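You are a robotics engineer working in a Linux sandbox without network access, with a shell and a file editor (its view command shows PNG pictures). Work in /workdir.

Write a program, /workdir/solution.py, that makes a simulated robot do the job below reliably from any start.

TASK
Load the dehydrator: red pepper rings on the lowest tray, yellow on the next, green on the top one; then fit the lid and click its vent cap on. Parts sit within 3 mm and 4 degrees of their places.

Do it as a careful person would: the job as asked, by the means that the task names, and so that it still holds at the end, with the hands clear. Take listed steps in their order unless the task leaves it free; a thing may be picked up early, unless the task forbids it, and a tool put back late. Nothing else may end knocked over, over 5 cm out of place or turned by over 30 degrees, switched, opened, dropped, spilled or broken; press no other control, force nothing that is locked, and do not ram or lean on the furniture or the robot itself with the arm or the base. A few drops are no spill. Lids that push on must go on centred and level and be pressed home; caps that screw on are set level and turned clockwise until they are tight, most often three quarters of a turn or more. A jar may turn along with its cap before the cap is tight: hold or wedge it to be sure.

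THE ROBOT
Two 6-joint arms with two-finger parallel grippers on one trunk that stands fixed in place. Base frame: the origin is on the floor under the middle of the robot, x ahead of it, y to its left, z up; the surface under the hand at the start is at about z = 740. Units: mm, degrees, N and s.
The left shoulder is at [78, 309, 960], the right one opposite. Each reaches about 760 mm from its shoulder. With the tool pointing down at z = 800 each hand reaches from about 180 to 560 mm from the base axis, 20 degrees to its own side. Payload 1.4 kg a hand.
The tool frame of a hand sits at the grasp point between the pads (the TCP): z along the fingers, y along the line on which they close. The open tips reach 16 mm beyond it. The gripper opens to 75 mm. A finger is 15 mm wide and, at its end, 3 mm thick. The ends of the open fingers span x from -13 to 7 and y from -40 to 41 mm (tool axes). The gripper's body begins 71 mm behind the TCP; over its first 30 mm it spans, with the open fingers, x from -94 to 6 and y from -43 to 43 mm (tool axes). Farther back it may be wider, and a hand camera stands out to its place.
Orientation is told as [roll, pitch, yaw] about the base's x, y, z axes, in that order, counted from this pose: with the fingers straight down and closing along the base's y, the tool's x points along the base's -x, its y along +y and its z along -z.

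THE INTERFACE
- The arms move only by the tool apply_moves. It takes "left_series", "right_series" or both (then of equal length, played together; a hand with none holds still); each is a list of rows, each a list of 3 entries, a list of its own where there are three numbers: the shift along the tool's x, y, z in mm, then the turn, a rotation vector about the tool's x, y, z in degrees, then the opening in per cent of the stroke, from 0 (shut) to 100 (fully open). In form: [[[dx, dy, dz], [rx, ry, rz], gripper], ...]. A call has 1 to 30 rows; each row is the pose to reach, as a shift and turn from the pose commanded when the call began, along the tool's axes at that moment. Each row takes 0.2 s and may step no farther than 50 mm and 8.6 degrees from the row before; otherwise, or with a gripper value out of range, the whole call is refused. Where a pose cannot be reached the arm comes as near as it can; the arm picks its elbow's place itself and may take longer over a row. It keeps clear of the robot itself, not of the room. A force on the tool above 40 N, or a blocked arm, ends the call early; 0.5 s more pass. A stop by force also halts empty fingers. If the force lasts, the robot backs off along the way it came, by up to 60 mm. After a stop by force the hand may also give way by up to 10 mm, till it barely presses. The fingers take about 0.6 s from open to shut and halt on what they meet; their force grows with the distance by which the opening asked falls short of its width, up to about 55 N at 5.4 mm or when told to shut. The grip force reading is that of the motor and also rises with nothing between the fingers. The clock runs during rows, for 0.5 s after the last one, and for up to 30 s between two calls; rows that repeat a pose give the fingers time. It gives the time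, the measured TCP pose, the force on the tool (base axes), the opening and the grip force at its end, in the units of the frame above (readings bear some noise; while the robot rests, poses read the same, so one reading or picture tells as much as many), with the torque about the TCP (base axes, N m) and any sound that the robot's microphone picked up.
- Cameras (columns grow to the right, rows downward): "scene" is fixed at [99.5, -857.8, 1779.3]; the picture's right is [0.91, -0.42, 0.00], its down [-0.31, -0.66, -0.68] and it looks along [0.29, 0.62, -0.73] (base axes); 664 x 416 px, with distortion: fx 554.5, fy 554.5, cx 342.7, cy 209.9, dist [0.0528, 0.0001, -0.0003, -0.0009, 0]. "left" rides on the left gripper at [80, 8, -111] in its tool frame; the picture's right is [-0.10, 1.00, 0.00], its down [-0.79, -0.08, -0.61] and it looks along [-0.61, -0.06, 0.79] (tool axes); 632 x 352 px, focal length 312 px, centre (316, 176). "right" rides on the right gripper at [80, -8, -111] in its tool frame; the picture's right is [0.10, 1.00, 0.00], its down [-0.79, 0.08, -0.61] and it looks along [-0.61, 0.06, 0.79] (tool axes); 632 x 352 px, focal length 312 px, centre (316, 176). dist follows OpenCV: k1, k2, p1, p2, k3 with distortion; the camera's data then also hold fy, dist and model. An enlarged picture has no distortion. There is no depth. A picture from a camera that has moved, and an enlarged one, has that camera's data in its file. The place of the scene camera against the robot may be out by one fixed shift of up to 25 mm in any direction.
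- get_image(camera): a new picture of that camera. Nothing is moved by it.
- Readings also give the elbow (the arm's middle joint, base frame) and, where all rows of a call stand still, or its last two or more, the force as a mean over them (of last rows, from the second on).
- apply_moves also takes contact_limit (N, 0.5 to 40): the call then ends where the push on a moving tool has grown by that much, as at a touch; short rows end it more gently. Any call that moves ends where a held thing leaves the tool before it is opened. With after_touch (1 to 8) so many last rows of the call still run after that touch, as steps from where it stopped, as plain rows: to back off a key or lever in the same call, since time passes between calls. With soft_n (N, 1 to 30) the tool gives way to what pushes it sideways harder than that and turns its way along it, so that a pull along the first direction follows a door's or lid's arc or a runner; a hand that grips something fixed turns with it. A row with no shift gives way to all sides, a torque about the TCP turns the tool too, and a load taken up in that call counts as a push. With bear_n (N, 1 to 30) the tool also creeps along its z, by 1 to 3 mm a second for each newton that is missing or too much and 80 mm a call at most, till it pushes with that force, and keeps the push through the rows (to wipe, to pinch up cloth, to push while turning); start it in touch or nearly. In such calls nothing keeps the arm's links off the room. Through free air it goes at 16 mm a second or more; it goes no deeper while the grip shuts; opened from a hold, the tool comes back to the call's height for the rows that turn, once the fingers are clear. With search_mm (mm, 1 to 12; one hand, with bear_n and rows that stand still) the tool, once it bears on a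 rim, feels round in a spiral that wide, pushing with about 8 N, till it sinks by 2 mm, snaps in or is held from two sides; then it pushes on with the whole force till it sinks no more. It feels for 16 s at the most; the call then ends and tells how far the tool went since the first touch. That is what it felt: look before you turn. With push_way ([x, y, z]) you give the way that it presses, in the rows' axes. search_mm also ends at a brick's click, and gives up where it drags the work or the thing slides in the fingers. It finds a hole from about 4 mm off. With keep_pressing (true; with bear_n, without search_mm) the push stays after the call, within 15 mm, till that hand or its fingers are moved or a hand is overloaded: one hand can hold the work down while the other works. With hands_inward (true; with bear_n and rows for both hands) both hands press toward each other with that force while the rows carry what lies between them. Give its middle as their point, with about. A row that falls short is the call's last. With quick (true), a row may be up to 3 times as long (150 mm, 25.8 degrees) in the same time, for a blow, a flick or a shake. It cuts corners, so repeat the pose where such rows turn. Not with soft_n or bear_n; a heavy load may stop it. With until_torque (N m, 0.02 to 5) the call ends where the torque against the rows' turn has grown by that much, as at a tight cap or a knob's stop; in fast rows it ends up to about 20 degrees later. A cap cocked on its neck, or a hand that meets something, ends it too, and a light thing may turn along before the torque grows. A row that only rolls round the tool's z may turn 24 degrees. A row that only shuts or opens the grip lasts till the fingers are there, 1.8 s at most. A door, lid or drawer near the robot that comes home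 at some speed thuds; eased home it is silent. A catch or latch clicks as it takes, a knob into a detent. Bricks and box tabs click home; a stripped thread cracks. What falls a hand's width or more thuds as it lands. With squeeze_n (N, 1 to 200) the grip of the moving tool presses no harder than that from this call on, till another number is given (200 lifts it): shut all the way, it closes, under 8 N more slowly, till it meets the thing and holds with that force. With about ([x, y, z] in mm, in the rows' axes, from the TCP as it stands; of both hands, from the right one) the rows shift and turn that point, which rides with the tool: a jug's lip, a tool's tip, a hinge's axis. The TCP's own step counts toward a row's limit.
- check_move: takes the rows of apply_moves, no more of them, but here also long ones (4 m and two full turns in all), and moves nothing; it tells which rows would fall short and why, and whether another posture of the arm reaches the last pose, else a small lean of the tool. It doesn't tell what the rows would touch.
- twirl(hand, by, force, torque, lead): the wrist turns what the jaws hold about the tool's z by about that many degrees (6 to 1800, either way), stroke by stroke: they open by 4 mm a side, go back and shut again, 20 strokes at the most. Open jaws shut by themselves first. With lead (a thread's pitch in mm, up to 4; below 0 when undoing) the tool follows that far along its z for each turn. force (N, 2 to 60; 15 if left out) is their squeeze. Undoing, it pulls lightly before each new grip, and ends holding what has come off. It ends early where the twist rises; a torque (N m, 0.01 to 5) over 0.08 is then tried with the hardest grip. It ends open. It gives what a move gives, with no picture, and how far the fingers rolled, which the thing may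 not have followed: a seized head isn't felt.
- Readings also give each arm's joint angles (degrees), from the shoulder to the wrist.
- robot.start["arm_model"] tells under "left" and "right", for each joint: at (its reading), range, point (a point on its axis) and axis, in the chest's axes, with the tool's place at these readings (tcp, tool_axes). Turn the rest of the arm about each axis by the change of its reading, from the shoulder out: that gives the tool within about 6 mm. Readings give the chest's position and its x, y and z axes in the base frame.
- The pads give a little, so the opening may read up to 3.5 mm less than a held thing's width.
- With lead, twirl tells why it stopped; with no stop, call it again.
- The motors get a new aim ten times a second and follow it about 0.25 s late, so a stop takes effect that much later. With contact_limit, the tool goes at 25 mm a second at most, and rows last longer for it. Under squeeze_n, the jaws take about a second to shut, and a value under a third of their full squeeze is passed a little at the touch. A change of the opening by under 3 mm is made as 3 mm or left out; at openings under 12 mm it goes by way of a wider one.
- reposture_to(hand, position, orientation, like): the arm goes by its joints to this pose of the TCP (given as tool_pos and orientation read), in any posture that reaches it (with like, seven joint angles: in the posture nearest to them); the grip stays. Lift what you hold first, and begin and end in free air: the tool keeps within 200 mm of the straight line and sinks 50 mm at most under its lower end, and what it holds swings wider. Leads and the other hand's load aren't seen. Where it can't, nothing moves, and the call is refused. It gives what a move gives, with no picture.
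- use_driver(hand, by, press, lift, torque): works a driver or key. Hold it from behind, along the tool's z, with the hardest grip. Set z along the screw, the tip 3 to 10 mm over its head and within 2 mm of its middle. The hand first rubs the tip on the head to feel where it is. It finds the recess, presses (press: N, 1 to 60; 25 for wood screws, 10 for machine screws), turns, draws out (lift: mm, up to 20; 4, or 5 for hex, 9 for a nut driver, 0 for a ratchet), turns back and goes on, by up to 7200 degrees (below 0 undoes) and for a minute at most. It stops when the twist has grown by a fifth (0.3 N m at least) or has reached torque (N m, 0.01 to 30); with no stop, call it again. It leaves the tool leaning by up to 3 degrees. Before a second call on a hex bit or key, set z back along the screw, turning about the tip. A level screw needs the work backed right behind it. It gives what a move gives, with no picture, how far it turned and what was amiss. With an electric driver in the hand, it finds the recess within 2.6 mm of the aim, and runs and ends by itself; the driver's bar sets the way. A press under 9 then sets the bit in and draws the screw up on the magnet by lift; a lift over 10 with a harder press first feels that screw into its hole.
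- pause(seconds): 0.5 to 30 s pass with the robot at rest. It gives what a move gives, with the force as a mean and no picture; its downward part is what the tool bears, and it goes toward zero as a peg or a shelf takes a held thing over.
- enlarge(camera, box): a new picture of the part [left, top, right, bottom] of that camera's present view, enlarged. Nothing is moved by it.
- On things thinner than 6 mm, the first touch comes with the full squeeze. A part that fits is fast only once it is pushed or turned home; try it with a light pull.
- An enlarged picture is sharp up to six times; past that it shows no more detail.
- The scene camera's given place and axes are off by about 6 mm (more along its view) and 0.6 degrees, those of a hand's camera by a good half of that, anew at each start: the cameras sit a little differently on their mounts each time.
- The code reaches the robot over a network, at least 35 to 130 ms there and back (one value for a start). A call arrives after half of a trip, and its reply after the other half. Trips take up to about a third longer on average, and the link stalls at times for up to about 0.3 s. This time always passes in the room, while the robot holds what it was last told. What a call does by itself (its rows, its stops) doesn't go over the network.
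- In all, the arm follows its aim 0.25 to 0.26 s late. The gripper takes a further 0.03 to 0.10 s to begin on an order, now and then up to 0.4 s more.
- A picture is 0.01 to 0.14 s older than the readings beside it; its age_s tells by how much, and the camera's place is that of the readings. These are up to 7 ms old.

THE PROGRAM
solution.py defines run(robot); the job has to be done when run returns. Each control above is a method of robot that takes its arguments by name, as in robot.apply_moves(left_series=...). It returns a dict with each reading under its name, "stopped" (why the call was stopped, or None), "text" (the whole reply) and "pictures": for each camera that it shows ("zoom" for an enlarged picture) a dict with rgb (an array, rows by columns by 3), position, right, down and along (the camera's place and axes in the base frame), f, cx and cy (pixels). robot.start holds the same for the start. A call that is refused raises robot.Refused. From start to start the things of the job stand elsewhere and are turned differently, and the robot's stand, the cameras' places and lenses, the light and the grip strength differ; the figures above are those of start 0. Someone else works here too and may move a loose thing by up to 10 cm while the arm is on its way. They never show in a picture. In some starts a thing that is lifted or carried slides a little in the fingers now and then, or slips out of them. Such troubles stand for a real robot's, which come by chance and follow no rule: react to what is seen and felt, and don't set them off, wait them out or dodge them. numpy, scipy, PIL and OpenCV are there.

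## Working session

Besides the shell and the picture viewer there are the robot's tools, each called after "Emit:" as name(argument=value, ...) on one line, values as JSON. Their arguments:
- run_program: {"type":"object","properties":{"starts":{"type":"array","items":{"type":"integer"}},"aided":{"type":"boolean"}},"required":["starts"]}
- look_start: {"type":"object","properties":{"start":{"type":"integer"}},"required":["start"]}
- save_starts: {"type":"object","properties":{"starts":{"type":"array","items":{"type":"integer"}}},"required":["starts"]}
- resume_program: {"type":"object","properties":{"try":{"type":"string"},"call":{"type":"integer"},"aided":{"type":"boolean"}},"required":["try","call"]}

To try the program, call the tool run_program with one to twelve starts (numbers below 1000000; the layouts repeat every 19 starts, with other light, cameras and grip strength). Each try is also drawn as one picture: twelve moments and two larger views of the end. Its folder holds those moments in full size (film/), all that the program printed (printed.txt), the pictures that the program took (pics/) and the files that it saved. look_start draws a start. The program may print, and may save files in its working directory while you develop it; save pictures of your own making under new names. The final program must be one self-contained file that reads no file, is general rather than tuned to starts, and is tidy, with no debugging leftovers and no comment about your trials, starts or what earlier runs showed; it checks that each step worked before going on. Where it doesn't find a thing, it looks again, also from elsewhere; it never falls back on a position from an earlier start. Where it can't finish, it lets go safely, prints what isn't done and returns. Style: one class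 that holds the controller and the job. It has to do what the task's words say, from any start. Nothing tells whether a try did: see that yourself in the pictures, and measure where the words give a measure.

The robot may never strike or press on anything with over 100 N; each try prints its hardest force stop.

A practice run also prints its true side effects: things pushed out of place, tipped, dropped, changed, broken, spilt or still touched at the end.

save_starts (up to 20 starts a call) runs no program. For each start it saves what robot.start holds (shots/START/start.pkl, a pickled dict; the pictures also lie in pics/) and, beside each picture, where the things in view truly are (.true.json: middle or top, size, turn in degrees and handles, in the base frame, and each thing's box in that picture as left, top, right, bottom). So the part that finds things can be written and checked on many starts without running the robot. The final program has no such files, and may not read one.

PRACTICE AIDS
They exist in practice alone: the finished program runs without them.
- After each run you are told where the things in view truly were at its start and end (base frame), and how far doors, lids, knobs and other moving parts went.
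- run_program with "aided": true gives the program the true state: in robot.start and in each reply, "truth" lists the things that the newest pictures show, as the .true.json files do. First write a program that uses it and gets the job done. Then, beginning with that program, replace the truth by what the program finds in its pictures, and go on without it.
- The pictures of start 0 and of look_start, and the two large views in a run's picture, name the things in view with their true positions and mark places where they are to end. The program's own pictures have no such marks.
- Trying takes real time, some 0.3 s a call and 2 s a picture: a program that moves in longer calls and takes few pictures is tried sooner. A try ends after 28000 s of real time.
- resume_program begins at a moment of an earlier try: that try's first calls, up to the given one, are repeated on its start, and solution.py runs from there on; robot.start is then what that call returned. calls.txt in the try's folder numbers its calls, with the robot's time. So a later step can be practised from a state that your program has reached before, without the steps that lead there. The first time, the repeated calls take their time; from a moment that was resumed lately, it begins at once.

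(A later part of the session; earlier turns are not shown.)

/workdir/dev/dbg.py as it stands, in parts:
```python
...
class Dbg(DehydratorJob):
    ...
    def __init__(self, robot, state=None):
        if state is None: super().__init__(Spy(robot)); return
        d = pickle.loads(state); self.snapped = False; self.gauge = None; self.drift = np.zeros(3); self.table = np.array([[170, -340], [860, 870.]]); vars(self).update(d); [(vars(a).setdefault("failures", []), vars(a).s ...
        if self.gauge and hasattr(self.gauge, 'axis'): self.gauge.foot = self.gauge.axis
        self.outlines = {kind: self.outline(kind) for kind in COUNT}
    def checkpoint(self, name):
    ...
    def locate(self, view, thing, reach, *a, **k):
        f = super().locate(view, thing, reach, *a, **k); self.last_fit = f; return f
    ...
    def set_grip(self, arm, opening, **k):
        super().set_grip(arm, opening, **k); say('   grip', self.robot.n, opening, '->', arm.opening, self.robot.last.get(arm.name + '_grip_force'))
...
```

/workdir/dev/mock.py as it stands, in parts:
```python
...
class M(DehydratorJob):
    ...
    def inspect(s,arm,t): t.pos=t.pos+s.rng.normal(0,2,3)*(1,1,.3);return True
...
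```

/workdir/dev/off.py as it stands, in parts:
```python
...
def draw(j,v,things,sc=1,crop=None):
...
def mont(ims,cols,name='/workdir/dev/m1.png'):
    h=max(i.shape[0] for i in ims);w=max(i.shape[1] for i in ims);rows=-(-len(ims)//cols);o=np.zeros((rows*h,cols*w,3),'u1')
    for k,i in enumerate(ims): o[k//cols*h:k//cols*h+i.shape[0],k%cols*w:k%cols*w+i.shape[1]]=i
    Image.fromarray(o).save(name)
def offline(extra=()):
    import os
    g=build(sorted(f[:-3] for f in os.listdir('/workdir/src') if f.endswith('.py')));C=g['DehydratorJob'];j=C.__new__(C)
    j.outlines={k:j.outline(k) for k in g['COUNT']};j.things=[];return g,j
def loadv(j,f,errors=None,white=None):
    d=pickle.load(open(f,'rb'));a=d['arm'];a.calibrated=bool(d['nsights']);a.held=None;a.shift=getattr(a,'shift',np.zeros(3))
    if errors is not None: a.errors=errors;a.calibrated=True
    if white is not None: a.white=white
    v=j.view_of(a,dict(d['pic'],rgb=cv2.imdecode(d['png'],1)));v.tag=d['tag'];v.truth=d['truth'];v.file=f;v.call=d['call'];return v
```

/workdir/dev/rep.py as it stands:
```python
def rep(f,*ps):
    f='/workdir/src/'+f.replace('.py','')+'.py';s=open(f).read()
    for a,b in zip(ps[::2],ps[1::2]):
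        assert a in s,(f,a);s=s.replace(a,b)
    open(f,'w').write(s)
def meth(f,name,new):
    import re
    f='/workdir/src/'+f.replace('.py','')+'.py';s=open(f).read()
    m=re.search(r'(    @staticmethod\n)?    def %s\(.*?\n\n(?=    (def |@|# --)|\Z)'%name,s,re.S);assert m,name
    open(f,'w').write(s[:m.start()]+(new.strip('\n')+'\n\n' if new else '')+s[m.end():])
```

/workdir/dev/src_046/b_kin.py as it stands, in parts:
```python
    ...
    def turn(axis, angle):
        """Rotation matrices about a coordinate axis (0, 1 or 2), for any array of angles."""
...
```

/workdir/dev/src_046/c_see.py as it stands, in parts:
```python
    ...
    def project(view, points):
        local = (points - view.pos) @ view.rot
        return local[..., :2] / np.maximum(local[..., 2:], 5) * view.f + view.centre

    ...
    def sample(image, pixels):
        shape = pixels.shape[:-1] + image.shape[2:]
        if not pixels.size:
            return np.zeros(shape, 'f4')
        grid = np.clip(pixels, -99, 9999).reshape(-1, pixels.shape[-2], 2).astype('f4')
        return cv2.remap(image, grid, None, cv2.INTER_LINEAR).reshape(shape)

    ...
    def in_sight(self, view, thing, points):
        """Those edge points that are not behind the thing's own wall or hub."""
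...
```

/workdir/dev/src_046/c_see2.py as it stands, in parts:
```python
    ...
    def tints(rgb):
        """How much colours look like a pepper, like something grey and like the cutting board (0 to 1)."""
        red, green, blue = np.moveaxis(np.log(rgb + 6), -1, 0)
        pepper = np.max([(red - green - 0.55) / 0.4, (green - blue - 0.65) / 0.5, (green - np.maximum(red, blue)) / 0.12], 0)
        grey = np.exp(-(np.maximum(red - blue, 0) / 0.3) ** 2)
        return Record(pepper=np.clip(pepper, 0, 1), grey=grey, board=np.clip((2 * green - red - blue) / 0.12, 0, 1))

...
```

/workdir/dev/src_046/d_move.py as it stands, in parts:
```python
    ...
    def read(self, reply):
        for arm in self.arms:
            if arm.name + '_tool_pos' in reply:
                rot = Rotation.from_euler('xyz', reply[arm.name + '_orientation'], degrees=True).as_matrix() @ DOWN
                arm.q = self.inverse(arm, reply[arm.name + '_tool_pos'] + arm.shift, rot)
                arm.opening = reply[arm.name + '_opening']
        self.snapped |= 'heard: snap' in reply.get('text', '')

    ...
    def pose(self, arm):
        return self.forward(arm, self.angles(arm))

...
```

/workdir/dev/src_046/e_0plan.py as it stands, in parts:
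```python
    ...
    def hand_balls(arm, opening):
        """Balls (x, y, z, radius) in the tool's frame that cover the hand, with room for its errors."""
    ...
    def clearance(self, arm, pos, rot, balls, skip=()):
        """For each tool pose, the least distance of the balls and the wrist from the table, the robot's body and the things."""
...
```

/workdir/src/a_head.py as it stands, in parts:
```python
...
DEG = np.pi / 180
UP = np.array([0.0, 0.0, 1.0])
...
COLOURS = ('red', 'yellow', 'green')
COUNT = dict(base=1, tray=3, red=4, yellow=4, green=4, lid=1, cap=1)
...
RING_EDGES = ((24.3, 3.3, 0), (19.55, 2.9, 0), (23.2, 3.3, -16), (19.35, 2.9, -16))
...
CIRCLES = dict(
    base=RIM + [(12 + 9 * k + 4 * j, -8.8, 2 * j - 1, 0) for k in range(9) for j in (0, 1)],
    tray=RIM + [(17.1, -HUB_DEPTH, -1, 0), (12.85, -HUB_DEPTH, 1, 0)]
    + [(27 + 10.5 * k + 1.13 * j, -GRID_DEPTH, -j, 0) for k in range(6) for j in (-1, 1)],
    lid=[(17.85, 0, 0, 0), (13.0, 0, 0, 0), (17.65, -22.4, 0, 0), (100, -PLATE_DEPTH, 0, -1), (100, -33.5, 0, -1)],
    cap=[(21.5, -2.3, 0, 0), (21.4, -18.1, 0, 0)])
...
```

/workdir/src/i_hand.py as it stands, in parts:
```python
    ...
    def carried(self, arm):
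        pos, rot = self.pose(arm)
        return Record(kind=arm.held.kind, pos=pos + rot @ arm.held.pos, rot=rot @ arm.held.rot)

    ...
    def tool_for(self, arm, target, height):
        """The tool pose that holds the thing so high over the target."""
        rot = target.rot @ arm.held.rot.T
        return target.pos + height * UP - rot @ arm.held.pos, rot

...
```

```bash
cd /workdir/dev; rm -rf src_047; cp -r ../src src_047; python3 - <<'E'
from rep import rep,meth
meth('c_see2','ring_colour','''
    def ring_colour(self, view, ring):
        """The colour of a fitted ring, by its top or its wall; None if too little of it fits and looks like pepper.

        Yellow that is too bright for the camera's red looks green, so no such pixel counts as green."""
        top, foot = self.outlines[ring.kind].reshape(2, 144, -1)
        best, share = None, 1 - ring.match
        for points in ((top[:72, :3] + top[72:, :3]) / 2, self.in_sight(view, ring, foot)[:, :3] + 7 * UP):
            pixels = self.project(view, ring.pos + points @ ring.rot.T)
            colours = self.sample(view.rgb, pixels)[self.sample(view.free, pixels) > 0.99]
            pepper = self.tints(colours).pepper > 0.4
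            if len(colours) >= 15 and pepper.mean() > share:
                best, share = colours[pepper], pepper.mean()
        if best is None:
            return None
        red, green, _ = np.maximum(best + 1 - best[:, 2:] / 2, 1).T
        hues = np.minimum(green / red, np.where(best[:, 0] > 240 * view.arm.white[0], 0.9, np.inf))
        return COLOURS[np.searchsorted((0.45, 1.0), np.median(hues))]
''')
rep('j_job','''        if not (on_top or self.inspect(arm, choice.thing)):
''','''        if not (on_top or self.inspect(arm, choice.thing)) or choice.thing.kind != kind:
''')
rep('i_hand','''        """Opens the fingers and draws them off upward; the thing is loose again."""
        thing, arm.held = self.carried(arm), None
        thing.placed, thing.range = False, 0.0
        self.set_grip(arm, arm.opening + 12)
''','''        """Opens the fingers, less far if they would jam in a tray, and draws them off upward; the thing is loose again."""
        thing, arm.held = self.carried(arm), None
        thing.placed, thing.range = False, 0.0
        self.set_grip(arm, arm.opening + 12)
        if arm.opening < arm.grip - 0.8:
            self.set_grip(arm, arm.opening - 4)
''','''            pose = self.tool_for(arm, target, height + more)
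            if self.pose''','''            pose = self.tool_for(arm, target, height + more)
            if self.clearance(arm, pose[0][None], pose[1][None], self.hand_balls(arm, arm.opening + 4))[0] < -1.5:
                return False
            if self.pose''')
rep('a_head','''RING_EDGES = ((24.3, 3.3, 0), (19.55, 2.9, 0), (23.2, 3.3, -16), (19.35, 2.9, -16))
''','''RING_EDGES = dict.fromkeys(COLOURS, ((24.3, 3.3, 0), (19.55, 2.9, 0), (23.2, 3.3, -16), (19.35, 2.9, -16)))
RING_EDGES['upturned'] = ((23.2, 3.3, 0), (19.35, 2.9, 0), (24.3, 3.3, -16), (19.55, 2.9, -16))
''')
rep('b_0init','for kind in COUNT}','for kind in (*RING_EDGES, *CIRCLES)}')
rep('c_see','''        if kind in COLOURS:
            angle = np.arange(2.5, 360, 5) * DEG
            for notch, bulge, z in RING_EDGES:''','''        if kind in RING_EDGES:
            angle = np.arange(2.5, 360, 5) * DEG
            for notch, bulge, z in RING_EDGES[kind]:''','''        if thing.kind in COLOURS:
            seen = np.where''','''        if thing.kind in RING_EDGES:
            seen = np.where''',"1 if start.kind in COLOURS + ('cap',) else","1 if start.kind in (*RING_EDGES, 'cap') else")
E
sed -i "s/for k in g\['COUNT'\]/for k in (*g['RING_EDGES'],*g['CIRCLES'])/" off.py; sed -i "s/for kind in COUNT}/for kind in (*RING_EDGES, *CIRCLES)}/" dbg.py; grep -n "COUNT" mock.py | head -3
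cat > t24.py <<'E'
# upright against upturned outline in the close pictures of rings on a tray
from off import *
g,j=offline();DEG=g['DEG'];R=g['Record'];rows=[];ims=[]
for D in sorted(glob.glob('/workdir/runs/047*')):
    fs=sorted(glob.glob(D+'/v*.pkl'));L=open(D+'/log.txt').read().split('\n')
    import re
    for i,l in enumerate(L):
        if not l.startswith('>in_place'): continue
        m=[re.match(r'\s+refit v(\d+) (\w+) \[(.*?)\] yaw (\S+).*true \[.*?\] \S+ (\S+)',x) for x in L[i+1:i+4]];m=[x for x in m if x and x[2]!='tray']
        if not m: continue
        m=m[0];v=loadv(j,D+'/v%03d.pkl'%int(m[1]));pos=np.array(m[3].split(),float);rot=j.turn(2,float(m[4])*DEG)
        f=[j.locate(v,R(kind=k,pos=pos,rot=rot),r,(0.02,0.02*DEG),np.arange(-6,7,3)*DEG) for k,r in (('red',3),('upturned',6))]
        rows.append((int(m[5]),f[0].match,f[1].match))
        if int(m[5])>90 and len(ims)<4: ims+=[draw(j,v,[x]) for x in f]
r=np.array(rows);up=r[:,0]<90
for n,m in (('upright',up),('upturned',~up)): print(n,m.sum(),'\n',np.percentile(np.c_[r[m,1:],r[m,2]-r[m,1]],[0,5,50,95,100],axis=0).T)
mont(ims,2)
E
python3 t24.py
```

```text
upright 245 
 [[ 0.48  0.54  0.6   0.66  0.71]
 [ 0.15  0.19  0.27  0.34  0.39]
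 [-0.49 -0.42 -0.33 -0.25 -0.21]]
upturned 19 
 [[0.21 0.21 0.27 0.3  0.3 ]
 [0.4  0.42 0.48 0.51 0.52]
 [0.14 0.14 0.22 0.26 0.26]]
```

View /workdir/dev/m1.png

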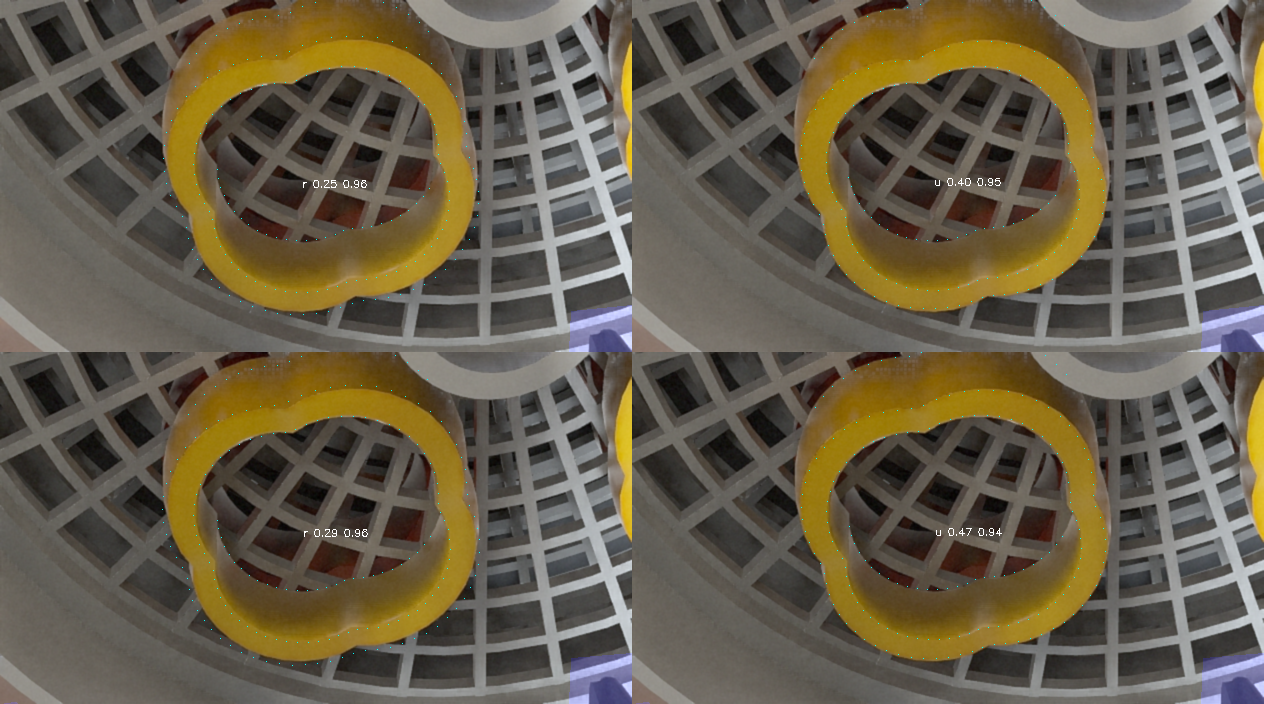

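```bash
cd /workdir && ls src dev | head -100 && wc -l src/*.py && cat mk.sh
```

```text
dev:
acc.py
acc2.py
acc3.py
base.py
basefits.pkl
bf2.pkl
card.py
cases.pkl
col1.pkl
col2.pkl
d_0_left.png
d_0_right.png
d_18_left.png
d_18_right.png
d_5_left.png
d_5_right.png
d_b0.png
d_b1.png
d_b2.png
d_b3.png
d_b4.png
d_b5.png
d_b6.png
d_b7.png
d_l0.png
d_l1.png
d_t0.png
d_t1.png
d_t2.png
d_t3.png
dbg.py
dragsum.sh
drg.py
e1.py
e2.py
e3.py
e4.py
e5.py
e6.py
err010.pkl
ev.py
exp.py
fin.py
full.py
k1.py
k10.py
k11.py
k2.py
k3.py
k4.py
k5.py
k6.py
k7.py
k8.py
k9.py
kin.py
lay.png
lay.py
lg.sh
m1.png
m2.png
meas046.py
mkstate.py
mock.py
mock1.txt
mont.py
o1.txt
o2.txt
off.py
p1.py
p35.py
p36.py
prep.py
prof.py
q1.py
q10.py
q11.py
q12.py
q13.py
q14.py
q2.py
q20.py
q21.py
q22.py
q23.py
q24.py
q25.py
q26.py
q27.py
q28.py
q29.py
q3.py
q30.py
q31.py
q32.py
q33.py
q34.py
q35.py
q36.py
   108 src/a_head.py
    15 src/b_0init.py
    70 src/b_kin.py
   258 src/c_see.py
   141 src/c_see2.py
   148 src/d_move.py
   112 src/e_0plan.py
    44 src/e_cal.py
    28 src/e_cal2.py
   102 src/f_track.py
   130 src/g_grip.py
   168 src/h_stack.py
   239 src/i_hand.py
   163 src/j_job.py
     3 src/z_run.py
  1729 total
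#!/bin/bash
# usage: mk.sh [experiment [checkpoint file]]
cd /workdir; cat src/[a-y]_*.py > solution.py
if [ -n "$1" ]; then cat dev/dbg.py >> solution.py
  if [ -n "$2" ]; then python3 -c "
import sys,base64,pickle
b=open('$2','rb').read();print('import base64;STATE=base64.b64decode(%r)'%base64.b64encode(b));print('call',pickle.loads(b)['ncall'],file=sys.stderr)" >> solution.py; fi
  cat dev/$1.py >> solution.py
else cat src/z_*.py >> solution.py; fi
python3 -m py_compile solution.py && echo built
```

```bash
cd /workdir && cat src/a_head.py src/b_0init.py src/b_kin.py
```

```text
"""Loads a food dehydrator: three trays of pepper rings, the lid and its vent cap.

Lengths are in mm and angles in radians. A pose is a position and a rotation matrix in the robot's
base frame; the position of a thing is the middle of its top. "True" poses and joint angles are the
readings corrected by the calibration that the program makes from its own pictures.
"""
import itertools
from functools import partial
from types import SimpleNamespace as Record

import cv2
import numpy as np
from scipy.optimize import least_squares
from scipy.spatial.transform import Rotation

DEG = np.pi / 180
UP = np.array([0.0, 0.0, 1.0])
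DOWN = np.diag([-1.0, 1.0, -1.0])

# The arms. Joints: turn, shoulder, elbow bend, wrist pitch, wrist side tilt, roll.
SHOULDER_OUT, SHOULDER_Z, UPPER_ARM, FOREARM, WRIST_LINK = 20.0, 960.0, 264.0, 252.24, 74.0
WRIST_TO_TCP = np.array([44.0, 0.0, 166.3])
# Balls that cover the motor which sticks out from the wrist, as (distance, radius).
WRIST_MOTOR = np.array([(50.0, 40.0), (78.0, 40.0)])
JOINT_LOW = np.array([-140, -85, 8, -250, -85, -116]) * DEG
JOINT_HIGH = np.array([140, 115, 158, -80, 85, 116]) * DEG
LEAST_BEND = 20 * DEG
BACKLASH, CREEP = np.array([0.11, 0.04, 0.02, 0.03, 0.04, 0.1]) * DEG, 0.9 * DEG
FRICTION_BAND = np.array([[-0.4, -1.3, -1.0, -0.75, -0.65, -0.8], [0.4, 1.75, 1.1, 0.85, 0.65, 0.85]]) * DEG
JERK = np.array([0.07, 0.15, 0.2, 0.13, 0.08, 0.09]) * DEG
PLATFORM_X, PLATFORM_Z, SHOULDER_RADIUS = 166.0, 869.0, 55.0
STROKE = 75.0
FINGERTIP = np.array([6.0, STROKE / 2, 16.0])
# What calibration finds: joint offsets, the camera's shift and turn and three sags.
ERROR_SPREAD = np.r_[[2.5 * DEG] * 6, [4.0] * 3, [0.35 * DEG] * 3, [0.8 * DEG] * 3]

# The things.
TABLE_Z, BOARD_Z, CARD_HALF_WIDTH = 740.0, 750.0, 225.0
COLOURS = ('red', 'yellow', 'green')
COUNT = dict(base=1, tray=3, red=4, yellow=4, green=4, lid=1, cap=1)
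NAMES = dict(tray='tray', lid='lid', cap='vent cap', **{colour: colour + ' pepper ring' for colour in COLOURS})
HEIGHT = dict(base=62.0, tray=34.0, red=16.0, yellow=16.0, green=16.0, lid=38.5, cap=18.0)
RADIUS = dict(base=106.0, tray=100.0, red=28.0, yellow=28.0, green=28.0, lid=100.0, cap=22.0)
SYMMETRY = dict(base=90 * DEG, tray=10 * DEG, red=90 * DEG, yellow=90 * DEG, green=90 * DEG, lid=10 * DEG, cap=45 * DEG)
LOOSE = ('tray', *COLOURS, 'lid', 'cap')
# How each kind is held: the opening to take it with, how deep the fingertips reach below its top,
# the squeeze in N and the most that the fingers should lean when it is put in its place.
RING_GRIP = Record(opening=72.0, depth=12.5, squeeze=6, most_tilt=35 * DEG, step=15 * DEG)
GRIPS = dict(red=RING_GRIP, yellow=RING_GRIP, green=RING_GRIP,
             tray=Record(opening=56.0, depth=26.0, squeeze=30, most_tilt=30 * DEG, step=10 * DEG),
             lid=Record(opening=56.0, depth=16.0, squeeze=30, most_tilt=25 * DEG, step=10 * DEG),
             cap=Record(opening=62.0, depth=14.0, squeeze=25, most_tilt=15 * DEG, step=15 * DEG))
WIDTH = dict(tray=34.0, red=53.0, yellow=53.0, green=53.0, lid=34.0, cap=43.0)
TILTS = np.arange(-30, 56, 5) * DEG
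HOVER, TRAVEL_ROOM, STACK_ROOM, NUDGE_DEPTH, RAKE_RISE = 40.0, 30.0, 4.0, 14.0, 4.0
LEAST_EYE_HEIGHT = 18.0
LEAST_VOTES = dict(tray=0.3, lid=0.18)
LEAST_MATCH = dict(base=0.6, tray=0.6, red=0.45, yellow=0.45, green=0.45, lid=0.55, cap=0.6)
GRID_DEPTH, HUB_DEPTH, PLATE_DEPTH, RING_PLACE = 30.1, 7.7, 28.6, 55.0
# How high the top of a part stands over the top of the one that it is fitted to, and how deep it goes in.
RISE, ENGAGE = dict(tray=27.0, lid=31.5, cap=6.0), dict(tray=7.5, lid=8.0, cap=12.0)
# How deep under the top of the stack a thing that has come to lie on it has its foot.
FOOT_DEPTH = dict(tray=4.0, lid=4.5, cap=21.0, **dict.fromkeys(COLOURS, GRID_DEPTH))
# Where the fingertips drag a thing: so far from its middle, so deep under its top, and pressed so much deeper.
DRAGS = dict(tray=(68, 14, 0), lid=(70, PLATE_DEPTH, 6), **dict.fromkeys(COLOURS, (0, 14, 4)))
# The costs up to which a grip is easy, and up to which taking a thing and placing it is handy.
EASY, HANDY = 6.5, 11.0
PRESS_FORCES = (16, 22, 28)
# How far a ring may seem off its place and a part off the base's axis, so that both together, with the
# errors of measuring, stay within the job's 3 mm and 4 degrees; and the play of one part in another.
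RING_SHIFT, RING_TURN, MOST_DRIFT, PLAY = 1.1, 2 * DEG, dict(tray=0.9, lid=1.3, cap=1.3), 1.6
# The label on the base's front: depths under the rim on it and on the wall beside it, and half its width.
LABEL_DEPTHS, LABEL_HALF_ANGLE = ((-22, -32, -42), (-13, -52)), 30 * DEG

# A pepper ring's outer and inner edges as (radius at the four notches, bulge of the lobes, height).
RING_EDGES = dict.fromkeys(COLOURS, ((24.3, 3.3, 0), (19.55, 2.9, 0), (23.2, 3.3, -16), (19.35, 2.9, -16)))
RING_EDGES['upturned'] = ((23.2, 3.3, 0), (19.35, 2.9, 0), (24.3, 3.3, -16), (19.55, 2.9, -16))

# Circular edges as (radius, height, brighter side, bluer side), where +1 is the outer side and 0 either.
RIM = [(100.1, 0, -1, 0), (96.85, 0, 1, 0)]
CIRCLES = dict(
    base=RIM + [(12 + 9 * k + 4 * j, -8.8, 2 * j - 1, 0) for k in range(9) for j in (0, 1)],
    tray=RIM + [(17.1, -HUB_DEPTH, -1, 0), (12.85, -HUB_DEPTH, 1, 0)]
    + [(27 + 10.5 * k + 1.13 * j, -GRID_DEPTH, -j, 0) for k in range(6) for j in (-1, 1)],
    lid=[(17.85, 0, 0, 0), (13.0, 0, 0, 0), (17.65, -22.4, 0, 0), (100, -PLATE_DEPTH, 0, -1), (100, -33.5, 0, -1)],
    cap=[(21.5, -2.3, 0, 0), (21.4, -18.1, 0, 0)])
# The edges of one of the eight dark slots on the cap, as points and normals in plan view.
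SLOT = [(x, 1.07 * y, 0, y) for x in (7.5, 10, 12.5, 14.5) for y in (-1, 1)] + [(6, 0, -1, 0), (16.1, 0, 1, 0)]

# The room that things take, as hollow cylinders (inner radius, outer radius, top).
SOLIDS = dict(tray=[(92, 100, 0), (0, 21, -HUB_DEPTH), (0, 100, -GRID_DEPTH)], lid=[(0, 17.8, 0), (0, 100, -PLATE_DEPTH)])

# Views for calibration as (distance, turn, tilt, side tilt), and patches of the table to search.
CALIBRATION_VIEWS = dict(
    left=[(350, 0, 0, 0), (330, 50, 10, 0), (340, 25, 25, 0), (260, 0, -10, 0), (340, -25, 25, 0), (330, -50, 10, 0),
          (260, 0, 5, 20), (260, 0, 5, -20), (300, 0, 30, 0)],
    right=[(400, 0, 10, 0), (420, 25, 15, 0), (480, 0, 30, 0), (420, -25, 15, 0), (350, 0, 20, 0), (450, 0, 20, 15),
           (450, 0, 20, -15), (400, 0, 40, 0)])
PATCHES = np.array([(x, y, BOARD_Z) for y in (620, 300, 0, -280) for x in (300, 480, 660)])


class Trouble(Exception):
    """A step that cannot be done."""


class DehydratorJob:
    """The controller of both arms, and the job."""

    def __init__(self, robot):
        self.robot = robot
        self.left, self.right = self.arms = [
            Record(name=name, axis=np.array([60.0, y, 0.0]), q=None, command=None, grip=STROKE, held=None, calibrated=False, failures=[],
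                   slack=np.zeros(6), band=FRICTION_BAND.copy(), errors=0 * ERROR_SPREAD, shift=np.zeros(3), white=np.ones(3, 'f4'))
            for name, y in (('left', 300.0), ('right', -300.0))]
        self.snapped = False
        self.read(robot.start)
        for arm in self.arms:
            arm.camera = self.camera_of(arm, robot.start['pictures'][arm.name])
        self.outlines = {kind: self.outline(kind) for kind in (*RING_EDGES, *CIRCLES)}
        self.things, self.stack = [], []
        self.base = self.board = self.table = self.card_foot = self.gauge = None
        self.drift = np.zeros(3)

    # ---------------------------------------------------------------- geometry

    @staticmethod
    def turn(axis, angle):
        """Rotation matrices about a coordinate axis (0, 1 or 2), for any array of angles."""
        angle = np.asarray(angle, float)
        i, j = (axis + 1) % 3, (axis + 2) % 3
        rot = np.zeros(angle.shape + (3, 3))
        rot[..., axis, axis] = 1
        rot[..., i, i] = rot[..., j, j] = np.cos(angle)
        rot[..., j, i] = np.sin(angle)
        rot[..., i, j] = -np.sin(angle)
        return rot

    @staticmethod
    def matrix(vector):
        return Rotation.from_rotvec(vector).as_matrix()

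    @staticmethod
    def vector(rot):
        return Rotation.from_matrix(rot).as_rotvec()

    @staticmethod
    def wrap(angle, period=2 * np.pi):
        return (angle + period / 2) % period - period / 2

    @staticmethod
    def gap(a, b):
        """Distance in plan view."""
        return np.linalg.norm(np.asarray(a)[..., :2] - np.asarray(b)[..., :2], axis=-1)

    @staticmethod
    def heading(vector):
        return np.arctan2(vector[..., 1], vector[..., 0])

    @staticmethod
    def lean(rot):
        return np.arccos(np.clip(rot[2, 2], -1, 1))

    def level(self, rot):
        """The rotation that is left when the lean is taken out."""
        return self.turn(2, np.arctan2(rot[1, 0] - rot[0, 1], rot[0, 0] + rot[1, 1]))

    def tool_axes(self, heading, tilt):
        """The fingers point down, leaning by tilt toward heading, and close across it."""
        return self.turn(2, heading) @ self.turn(1, -np.asarray(tilt)) @ DOWN

    def forward(self, arm, q):
        """Tool poses for joint angles."""
        fore, pitch = q[..., 1] + q[..., 2], q[..., 1:4].sum(-1)
        out = SHOULDER_OUT + UPPER_ARM * np.sin(q[..., 1]) + FOREARM * np.sin(fore) - WRIST_LINK * np.sin(pitch)
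        z = SHOULDER_Z + UPPER_ARM * np.cos(q[..., 1]) + FOREARM * np.cos(fore) - WRIST_LINK * np.cos(pitch)
        wrist = arm.axis + np.stack([out * np.cos(q[..., 0]), out * np.sin(q[..., 0]), z], -1)
        rot = self.turn(2, q[..., 0]) @ self.turn(1, pitch) @ self.turn(0, q[..., 4]) @ self.turn(2, q[..., 5]) @ DOWN
        return wrist + rot @ WRIST_TO_TCP, rot

    def inverse(self, arm, pos, rot, least_bend=0.0):
        """Joint angles for tool poses; a pose out of reach gets the least bend of the elbow."""
        wrist = pos - rot @ WRIST_TO_TCP - arm.axis
        turn = self.heading(wrist)
        m = self.turn(2, -turn) @ rot @ DOWN
        pitch = np.arctan2(m[..., 0, 2], m[..., 2, 2])
        out = np.hypot(wrist[..., 0], wrist[..., 1]) + WRIST_LINK * np.sin(pitch) - SHOULDER_OUT
        up = wrist[..., 2] + WRIST_LINK * np.cos(pitch) - SHOULDER_Z
        bend = np.arccos(np.clip((out ** 2 + up ** 2 - UPPER_ARM ** 2 - FOREARM ** 2) / (2 * UPPER_ARM * FOREARM),
                                 -1, np.cos(least_bend)))
        shoulder = np.arctan2(out, up) - np.arctan2(FOREARM * np.sin(bend), UPPER_ARM + FOREARM * np.cos(bend))
        side, roll = -np.arcsin(np.clip(m[..., 1, 2], -1, 1)), np.arctan2(m[..., 1, 0], m[..., 1, 1])
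        return np.stack([turn, shoulder, bend, pitch - shoulder - bend, side, roll], -1)
```

```bash
cd /workdir && cat src/h_stack.py src/j_job.py src/z_run.py
```

```text
    # ---------------------------------------------------------------- the dehydrator

    def refit(self, view, thing, reach=6, spread=(4, 4 * DEG), turns=(0.0,), strictness=0.85):
        """Corrects the pose of a thing from the picture; tells whether it is there."""
        found = self.locate(view, thing, reach, spread, turns)
        if found.match < strictness * LEAST_MATCH[thing.kind] or found.shown < 0.1:
            return False
        if thing.kind in COLOURS and found.match < 0.65 and self.ring_colour(view, found) is None:
            return False
        thing.pos, thing.rot, thing.match = found.pos, found.rot, found.match
        if thing.kind == 'tray':
            self.turn_to_spokes(view, thing)
        return True

    def is_on_top(self, thing):
        top = self.stack[-1]
        return self.gap(thing.pos, top.pos) < 100 and thing.pos[2] - top.pos[2] > (15 if RADIUS[thing.kind] > 50 else -22) and thing is not top

    def on_top(self):
        return list(filter(self.is_on_top, self.things))

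    def has_room(self, found):
        """Whether a thing can be where it seems to be: not in a known one, nor, if it is a ring, in the tray's hub."""
        top = self.stack[-1]
        if found.kind in COLOURS and top.kind == 'tray' and found.pos[2] < top.pos[2] - 8:
            return self.gap(found.pos, top.pos) > 38 and all(self.gap(found.pos, thing.pos) > 45 for thing in self.on_top())
        return all(self.gap(found.pos, thing.pos) > 20 for thing in self.on_top() if RADIUS[thing.kind] == RADIUS[found.kind])

    def note_top(self, view, kinds):
        """Adds those things to the list that the picture shows on top of the stack."""
        for found in self.discover(view, self.stack[-1].pos - FOOT_DEPTH[kinds[0]] * UP, 90, kinds) if view else ():
            if self.is_on_top(found) and self.has_room(found):
                self.things.append(Record(**vars(found), placed=False, range=0.0))

    def shift_stack(self, shift):
        for thing in [thing for thing in self.things if thing.placed or self.is_on_top(thing)]:
            thing.pos = thing.pos + shift

    def refit_stack(self, view):
        """Moves the idea of the dehydrator to where this picture shows its top; returns that shift.

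        The lid's edge alone, with its tube hidden by the cap, tells neither its height nor its lean."""
        top = Record(**vars(self.stack[-1]))
        covers = self.on_top() + ([self.carried(view.arm)] if view.arm.held else [])
        options = dict(spread=(0.1, 0.03 * DEG), strictness=0.68) if top.kind == 'lid' and covers else {}
        if not any(self.refit(self.hiding(view, covers), top, reach, **options) for reach in (6, 12)):
            return None
        shift = top.pos - self.stack[-1].pos
        self.shift_stack(shift)
        return shift

    def turn_base(self):
        """Finds the base's turn by its label: first with both hands, then with the left one facing it."""
        def sight(arm, front, aside):
            label = self.base.pos + self.turn(2, front) @ (RADIUS['base'] - 25, 0, -20)
            turn = np.clip(self.wrap(front + np.pi - self.heading(label - arm.axis)) / DEG, -60, 60)
            view, top = self.look_at(arm, label, 260, turn + aside, 30), Record(**vars(self.stack[-1]))
            if view:
                self.refit(view, top)
            return view and (view, self.base.pos + top.pos - self.stack[-1].pos)

        sights = [sight(arm, self.heading(arm.axis - self.base.pos), 0) for arm in self.arms[::-1]]
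        front = self.front_of_base(filter(None, sights))
        sights = [sight(self.left, front, aside) for aside in (-15, 15)]
        closer = self.front_of_base(filter(None, sights))
        self.base.rot = self.turn(2, closer if abs(self.wrap(closer - front)) < 6 * DEG else front)

    def overview(self, distance=250, turn=0):
        return self.look_at(self.left, self.stack[-1].pos - (12, 0, 10), distance, turn, -4)

    def find_stack(self):
        """Looks at the dehydrator from above, and follows it if it was moved; returns the picture."""
        for distance, turn in ((250, 0), (360, 0), (360, 30)):
            top, view = self.stack[-1], self.overview(distance, turn)
            if view and self.refit_stack(view) is not None:
                return view
            for middle in self.circle_votes(view, top.kind, top.pos, 130, 0.2) if view else ():
                moved = Record(kind=top.kind, pos=middle, rot=top.rot)
                if self.refit(view, moved) and abs(moved.pos[2] - top.pos[2]) < 8:
                    self.shift_stack(moved.pos - top.pos)
                    self.turn_base()
                    self.gauge = None
                    return self.find_stack()
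        raise Trouble('the dehydrator was not found again')

    def place_on_top(self, kind):
        return Record(kind=kind, pos=self.stack[-1].pos + RISE[kind] * UP, rot=self.base.rot)

    def check_part(self, kind):
        """Looks whether a tray, the lid or the cap has come to lie on the stack, and adds it if it sits in its place."""
        if sum(thing.kind == kind for thing in self.things) < COUNT[kind]:
            self.note_top(self.overview(320), [kind])
        place, part = self.place_on_top(kind), next(filter(self.is_on_top, self.loose(kind)), None)
        if part is None:
            self.find_stack()
            return False
        view = self.overview(290)
        if not (view and self.refit(self.look(self.left, part.pos, 40) if kind == 'cap' else view, part)):
            self.forget(part)
        elif self.is_seated(part, place) and (self.snapped or kind != 'cap'):
            self.shift_stack((part.pos - place.pos) * (1, 1, 0))
            part.pos, part.rot, part.placed = self.place_on_top(kind).pos, self.level(part.rot), True
            self.stack.append(part)
        return part.placed

    def is_seated(self, part, place):
        return self.gap(part.pos, place.pos) < 8 and abs(part.pos[2] - place.pos[2]) + RADIUS[part.kind] / 2 * self.lean(part.rot) < 3.4

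    def measure_drift(self):
        """Finds how far the play of the parts has let the top of the stack wander off the base's axis.

        All these pictures are taken from one pose, reached the same way, so the arm's errors cancel."""
        arm, rise, places = self.left, (self.stack[-1].pos - self.base.pos)[2], []
        self.gauge = self.gauge or Record(q=self.viewpoint(arm, self.base.pos + (-12, 0, 100), 240, 0, -4), foot=None)
        self.use(arm)
        for _ in range(2):
            top = Record(**vars(self.stack[-1]))
            self.travel(arm, self.gauge.q + 2 * DEG)
            self.follow(arm, [self.gauge.q], pace=0.3)
            view = self.look(arm, top.pos, RADIUS[top.kind] + 12)
            if self.refit(self.hiding(view, self.on_top()), top):
                places.append(top.pos)
        self.drift = np.zeros(3)
        if places:
            middle = np.mean(places, 0)
            if self.gauge.foot is None or self.gap(middle, self.gauge.foot) > PLAY * len(self.stack):
                self.gauge.foot = middle - rise * UP
            self.drift = (self.along_sight(view, middle, self.gauge.foot[2] + rise) - self.gauge.foot) * (1, 1, 0)

    def ring_places(self, colour):
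        middle = self.stack[-1].pos - self.drift / 2 + (HEIGHT[colour] - GRID_DEPTH) * UP
        spokes = (self.base.rot @ self.turn(2, np.arange(45, 360, 90) * DEG))[:, :, 0]
        return [Record(kind=colour, pos=middle + RING_PLACE * spoke, rot=self.base.rot) for spoke in spokes]

    def offset(self, ring, place):
        """How far a ring is off its place, as a share of what is aimed for."""
        turn = self.wrap(self.heading((place.rot.T @ ring.rot)[:, 0]), SYMMETRY[ring.kind])
        return max(self.gap(ring.pos, place.pos) / RING_SHIFT, abs(turn) / RING_TURN)

    def in_place(self, ring, place, leeway):
        """Measures a ring and the top tray from close by, and tells whether the ring lies well enough."""
        view = self.look_at(self.left, ring.pos, 190, 0, -12, rest=True)
        shift = view and self.refit_stack(view)
        if shift is None:
            return False
        place.pos = place.pos + shift
        ring.pos, ring.rot = np.r_[ring.pos[:2], place.pos[2]], self.level(ring.rot)
        seen = self.refit(self.look(self.left, ring.pos, 34), ring, 3, (0.02, 0.02 * DEG), np.arange(-6, 7, 3) * DEG)
        return seen and self.offset(ring, place) < leeway + 0.3 * ring.placed

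    def check_rings(self, colour, leeway):
        """Looks which rings lie on the top tray, and returns the places that still lack theirs."""
        def on_tray():
            return [thing for thing in self.on_top() if thing.kind in COLOURS]

        view, turns = self.find_stack(), np.arange(-8, 9, 4) * DEG
        unseen = [ring for ring in on_tray() if not (self.refit(view, ring, 4, (0.2, 0.5 * DEG), turns) and ring.match > 0.5)]
        for ring in unseen:
            self.forget(ring)
        self.note_top(view, COLOURS)
        self.things += [ring for ring in unseen if ring.placed and self.has_room(ring)]
        rings = on_tray()
        for ring in rings:
            place = min(self.ring_places(colour), key=lambda place: self.gap(place.pos, ring.pos))
            if not ring.placed or self.offset(ring, place) > 3 or len(rings) == COUNT[colour]:
                ring.placed = ring.kind == colour and self.offset(ring, place) < 6 and self.in_place(ring, place, leeway)
        return [place for place in self.ring_places(colour) if not any(ring.placed and self.gap(ring.pos, place.pos) < 9 for ring in rings)]

    # ---------------------------------------------------------------- the job

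    def prepare(self):
        """Calibrates both arms and finds all things."""
        for arm in self.arms:
            self.relax(arm)
        self.base = self.search_base()
        self.base.placed = True
        self.things = [self.base]
        for arm in self.arms:
            if not self.calibrate(arm) and not self.calibrate(arm):
                raise Trouble(f'the {arm.name} arm could not be calibrated')
        self.stack, self.card_foot = [self.base], self.base.pos[0] + 170
        self.survey()
        self.turn_base()

    def relay(self, thing):
        """Brings a thing into the left arm's easy reach, or nearer to it; tells whether there was a way."""
        for planner in (self.plan_relay, self.plan_drag)[:1 + (thing.kind in DRAGS)]:
            plan = min(filter(None, (planner(arm, thing) for arm in self.arms)), key=lambda plan: plan.cost, default=None)
            if plan is None:
                continue
            plan = self.inspect(plan.arm, thing) and planner(plan.arm, thing)
            if plan and planner == self.plan_drag:
                self.drag(thing, plan)
            elif plan and self.take(plan.arm, thing, plan) and not self.set_down(plan.arm, plan.target):
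                self.set_aside(plan.arm)
            if plan is not None:
                return True
        return False

    def choose(self, things, targets):
        """The handiest grip by which the left arm can bring one of the things to one of the targets."""
        choices = [Record(thing=thing, target=target, **vars(self.best_grip(self.left, thing, target)))
                   for thing, target in itertools.product(things, targets)]
        return min(choices, key=lambda choice: choice.cost)

    def fetch(self, kind, targets):
        """Takes a thing of the kind into the left hand, relaying it if need be, and carries it over a target.

        Returns that target, or None if a step failed; the hand is then empty."""
        arm = self.left
        for handy in HANDY + 3 * np.arange(6):
            if not self.search(kind, 1):
                raise Trouble(f'a {NAMES[kind]} was not found')
            things = list(filter(self.is_on_top, self.loose(kind))) or self.loose(kind)
            choice = self.choose(things, targets)
            if choice.cost < handy or not any(map(self.relay, sorted(things, key=lambda thing: self.gap(thing.pos, arm.axis)))):
                break
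        else:
            return None
        on_top = self.is_on_top(choice.thing)
        if not (on_top or self.inspect(arm, choice.thing)) or choice.thing.kind != kind:
            return None
        choice = self.choose([choice.thing], targets)
        if choice.cost == np.inf or not (on_top or kind in COLOURS or self.rehearse(choice)) or not self.take(arm, choice.thing, choice):
            return None
        target = self.handiest(arm, choice.target)
        if target and self.carry_to(arm, target):
            return target
        self.set_aside(arm)
        return None

    def rehearse(self, choice):
        """Measures the dehydrator from just over the pose in which the hand will fit a part that hides it."""
        arm, target = self.left, choice.target
        arm.held = Record(kind=target.kind, pos=-choice.pos @ choice.rot, rot=choice.rot.T)
        target, arm.grip = self.handiest(arm, target), STROKE
        pose, arm.held = self.tool_for(arm, target, 15), None
        self.hover(arm, *pose)
        if self.refit_stack(self.look(arm)) is not None:
            self.move_to(arm, *pose)
        shift = self.refit_stack(self.look(arm))
        self.rise(arm)
        choice.target.pos = self.place_on_top(target.kind).pos
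        return shift is not None

    def centre_top(self):
        """Nudges the top of the stack onto the base's axis if it is too far off; tells whether it was."""
        most = MOST_DRIFT[self.stack[-1].kind]
        self.measure_drift()
        was_off = np.linalg.norm(self.drift) > most
        for _ in range(3):
            if np.linalg.norm(self.drift) > most:
                self.nudge(self.left, -self.drift)
                self.measure_drift()
        return was_off

    def add_part(self, kind):
        """Fits a tray, the lid or the cap onto the stack."""
        fit = self.click_on if kind == 'cap' else self.seat
        for _ in range(10):
            if self.check_part(kind):
                self.centre_top()
                return
            self.clear_base()
            if self.gauge is None:
                self.measure_drift()
            target = self.fetch(kind, [self.place_on_top(kind)])
            if target and fit(self.left, target):
                self.let_go(self.left)
            elif target:
                self.set_aside(self.left)
        raise Trouble(f'the {NAMES[kind]} could not be fitted')

    def lay_rings(self, colour):
        """Lays four rings of the colour on the top tray, and again, less and less strictly, where one is off its place."""
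        for tries in range(22):
            empty = self.check_rings(colour, leeway=np.interp(tries, (6, 14), (1.0, 1.5)))
            if not empty:
                return
            target = self.fetch(colour, empty)
            if target and self.guide(self.left, target, 3):
                self.let_go(self.left)
            elif target:
                self.set_aside(self.left)
        raise Trouble(f'the {colour} rings could not all be laid')

    def add_rings(self, colour):
        """Lays the rings; if that has shifted the tray, centres it and checks them again."""
        self.lay_rings(colour)
        for _ in range(2):
            if not self.centre_top():
                return
            self.lay_rings(colour)

    def clear_base(self):
        """Moves the rings that have strayed onto the stack, and the small things that the full stack would put out of reach."""
        tall = Record(kind='tray', pos=self.base.pos + (3 * RISE['tray'] + 5) * UP, rot=np.eye(3), placed=True)
        for _ in range(8):
            strays = list(filter(self.is_on_top, self.loose(*COLOURS)))
            beside = [thing for thing in self.loose(*COLOURS, 'cap') if 100 < self.gap(thing.pos, tall.pos) < 320]
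            self.things, self.stack = self.things + [tall], self.stack + [tall]
            cut_off = [thing for thing in beside if min(self.best_grip(arm, thing).cost for arm in self.arms) > EASY]
            self.forget(self.stack.pop())
            if not any(map(self.relay, strays + cut_off)):
                return

    def work(self):
        """Does the steps in their order; where one fails, lets go and tells what is left."""
        steps = [('find the parts', self.prepare)]
        for colour in COLOURS:
            steps += [(f'fit the tray for the {colour} rings', partial(self.add_part, 'tray')),
                      (f'lay the {colour} rings', partial(self.add_rings, colour))]
        steps += [('fit the lid', partial(self.add_part, 'lid')), ('click the vent cap on', partial(self.add_part, 'cap'))]
        try:
            while steps:
                steps[0][1]()
                del steps[0]
        except (Trouble, self.robot.Refused) as trouble:
            print(f'Stopped: {trouble}. Not done: ' + '; '.join(name for name, _ in steps) + '.')
        for arm in self.arms:
            self.withdraw(arm)

    def withdraw(self, arm):
        """Sets down what the hand still holds and takes it out of the way."""
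        try:
            if arm.held:
                self.set_aside(arm)
            self.park(arm)
        except (Trouble, self.robot.Refused) as trouble:
            print(f'The {arm.name} hand could not be cleared: {trouble}.')


def run(robot):
    DehydratorJob(robot).work()
```

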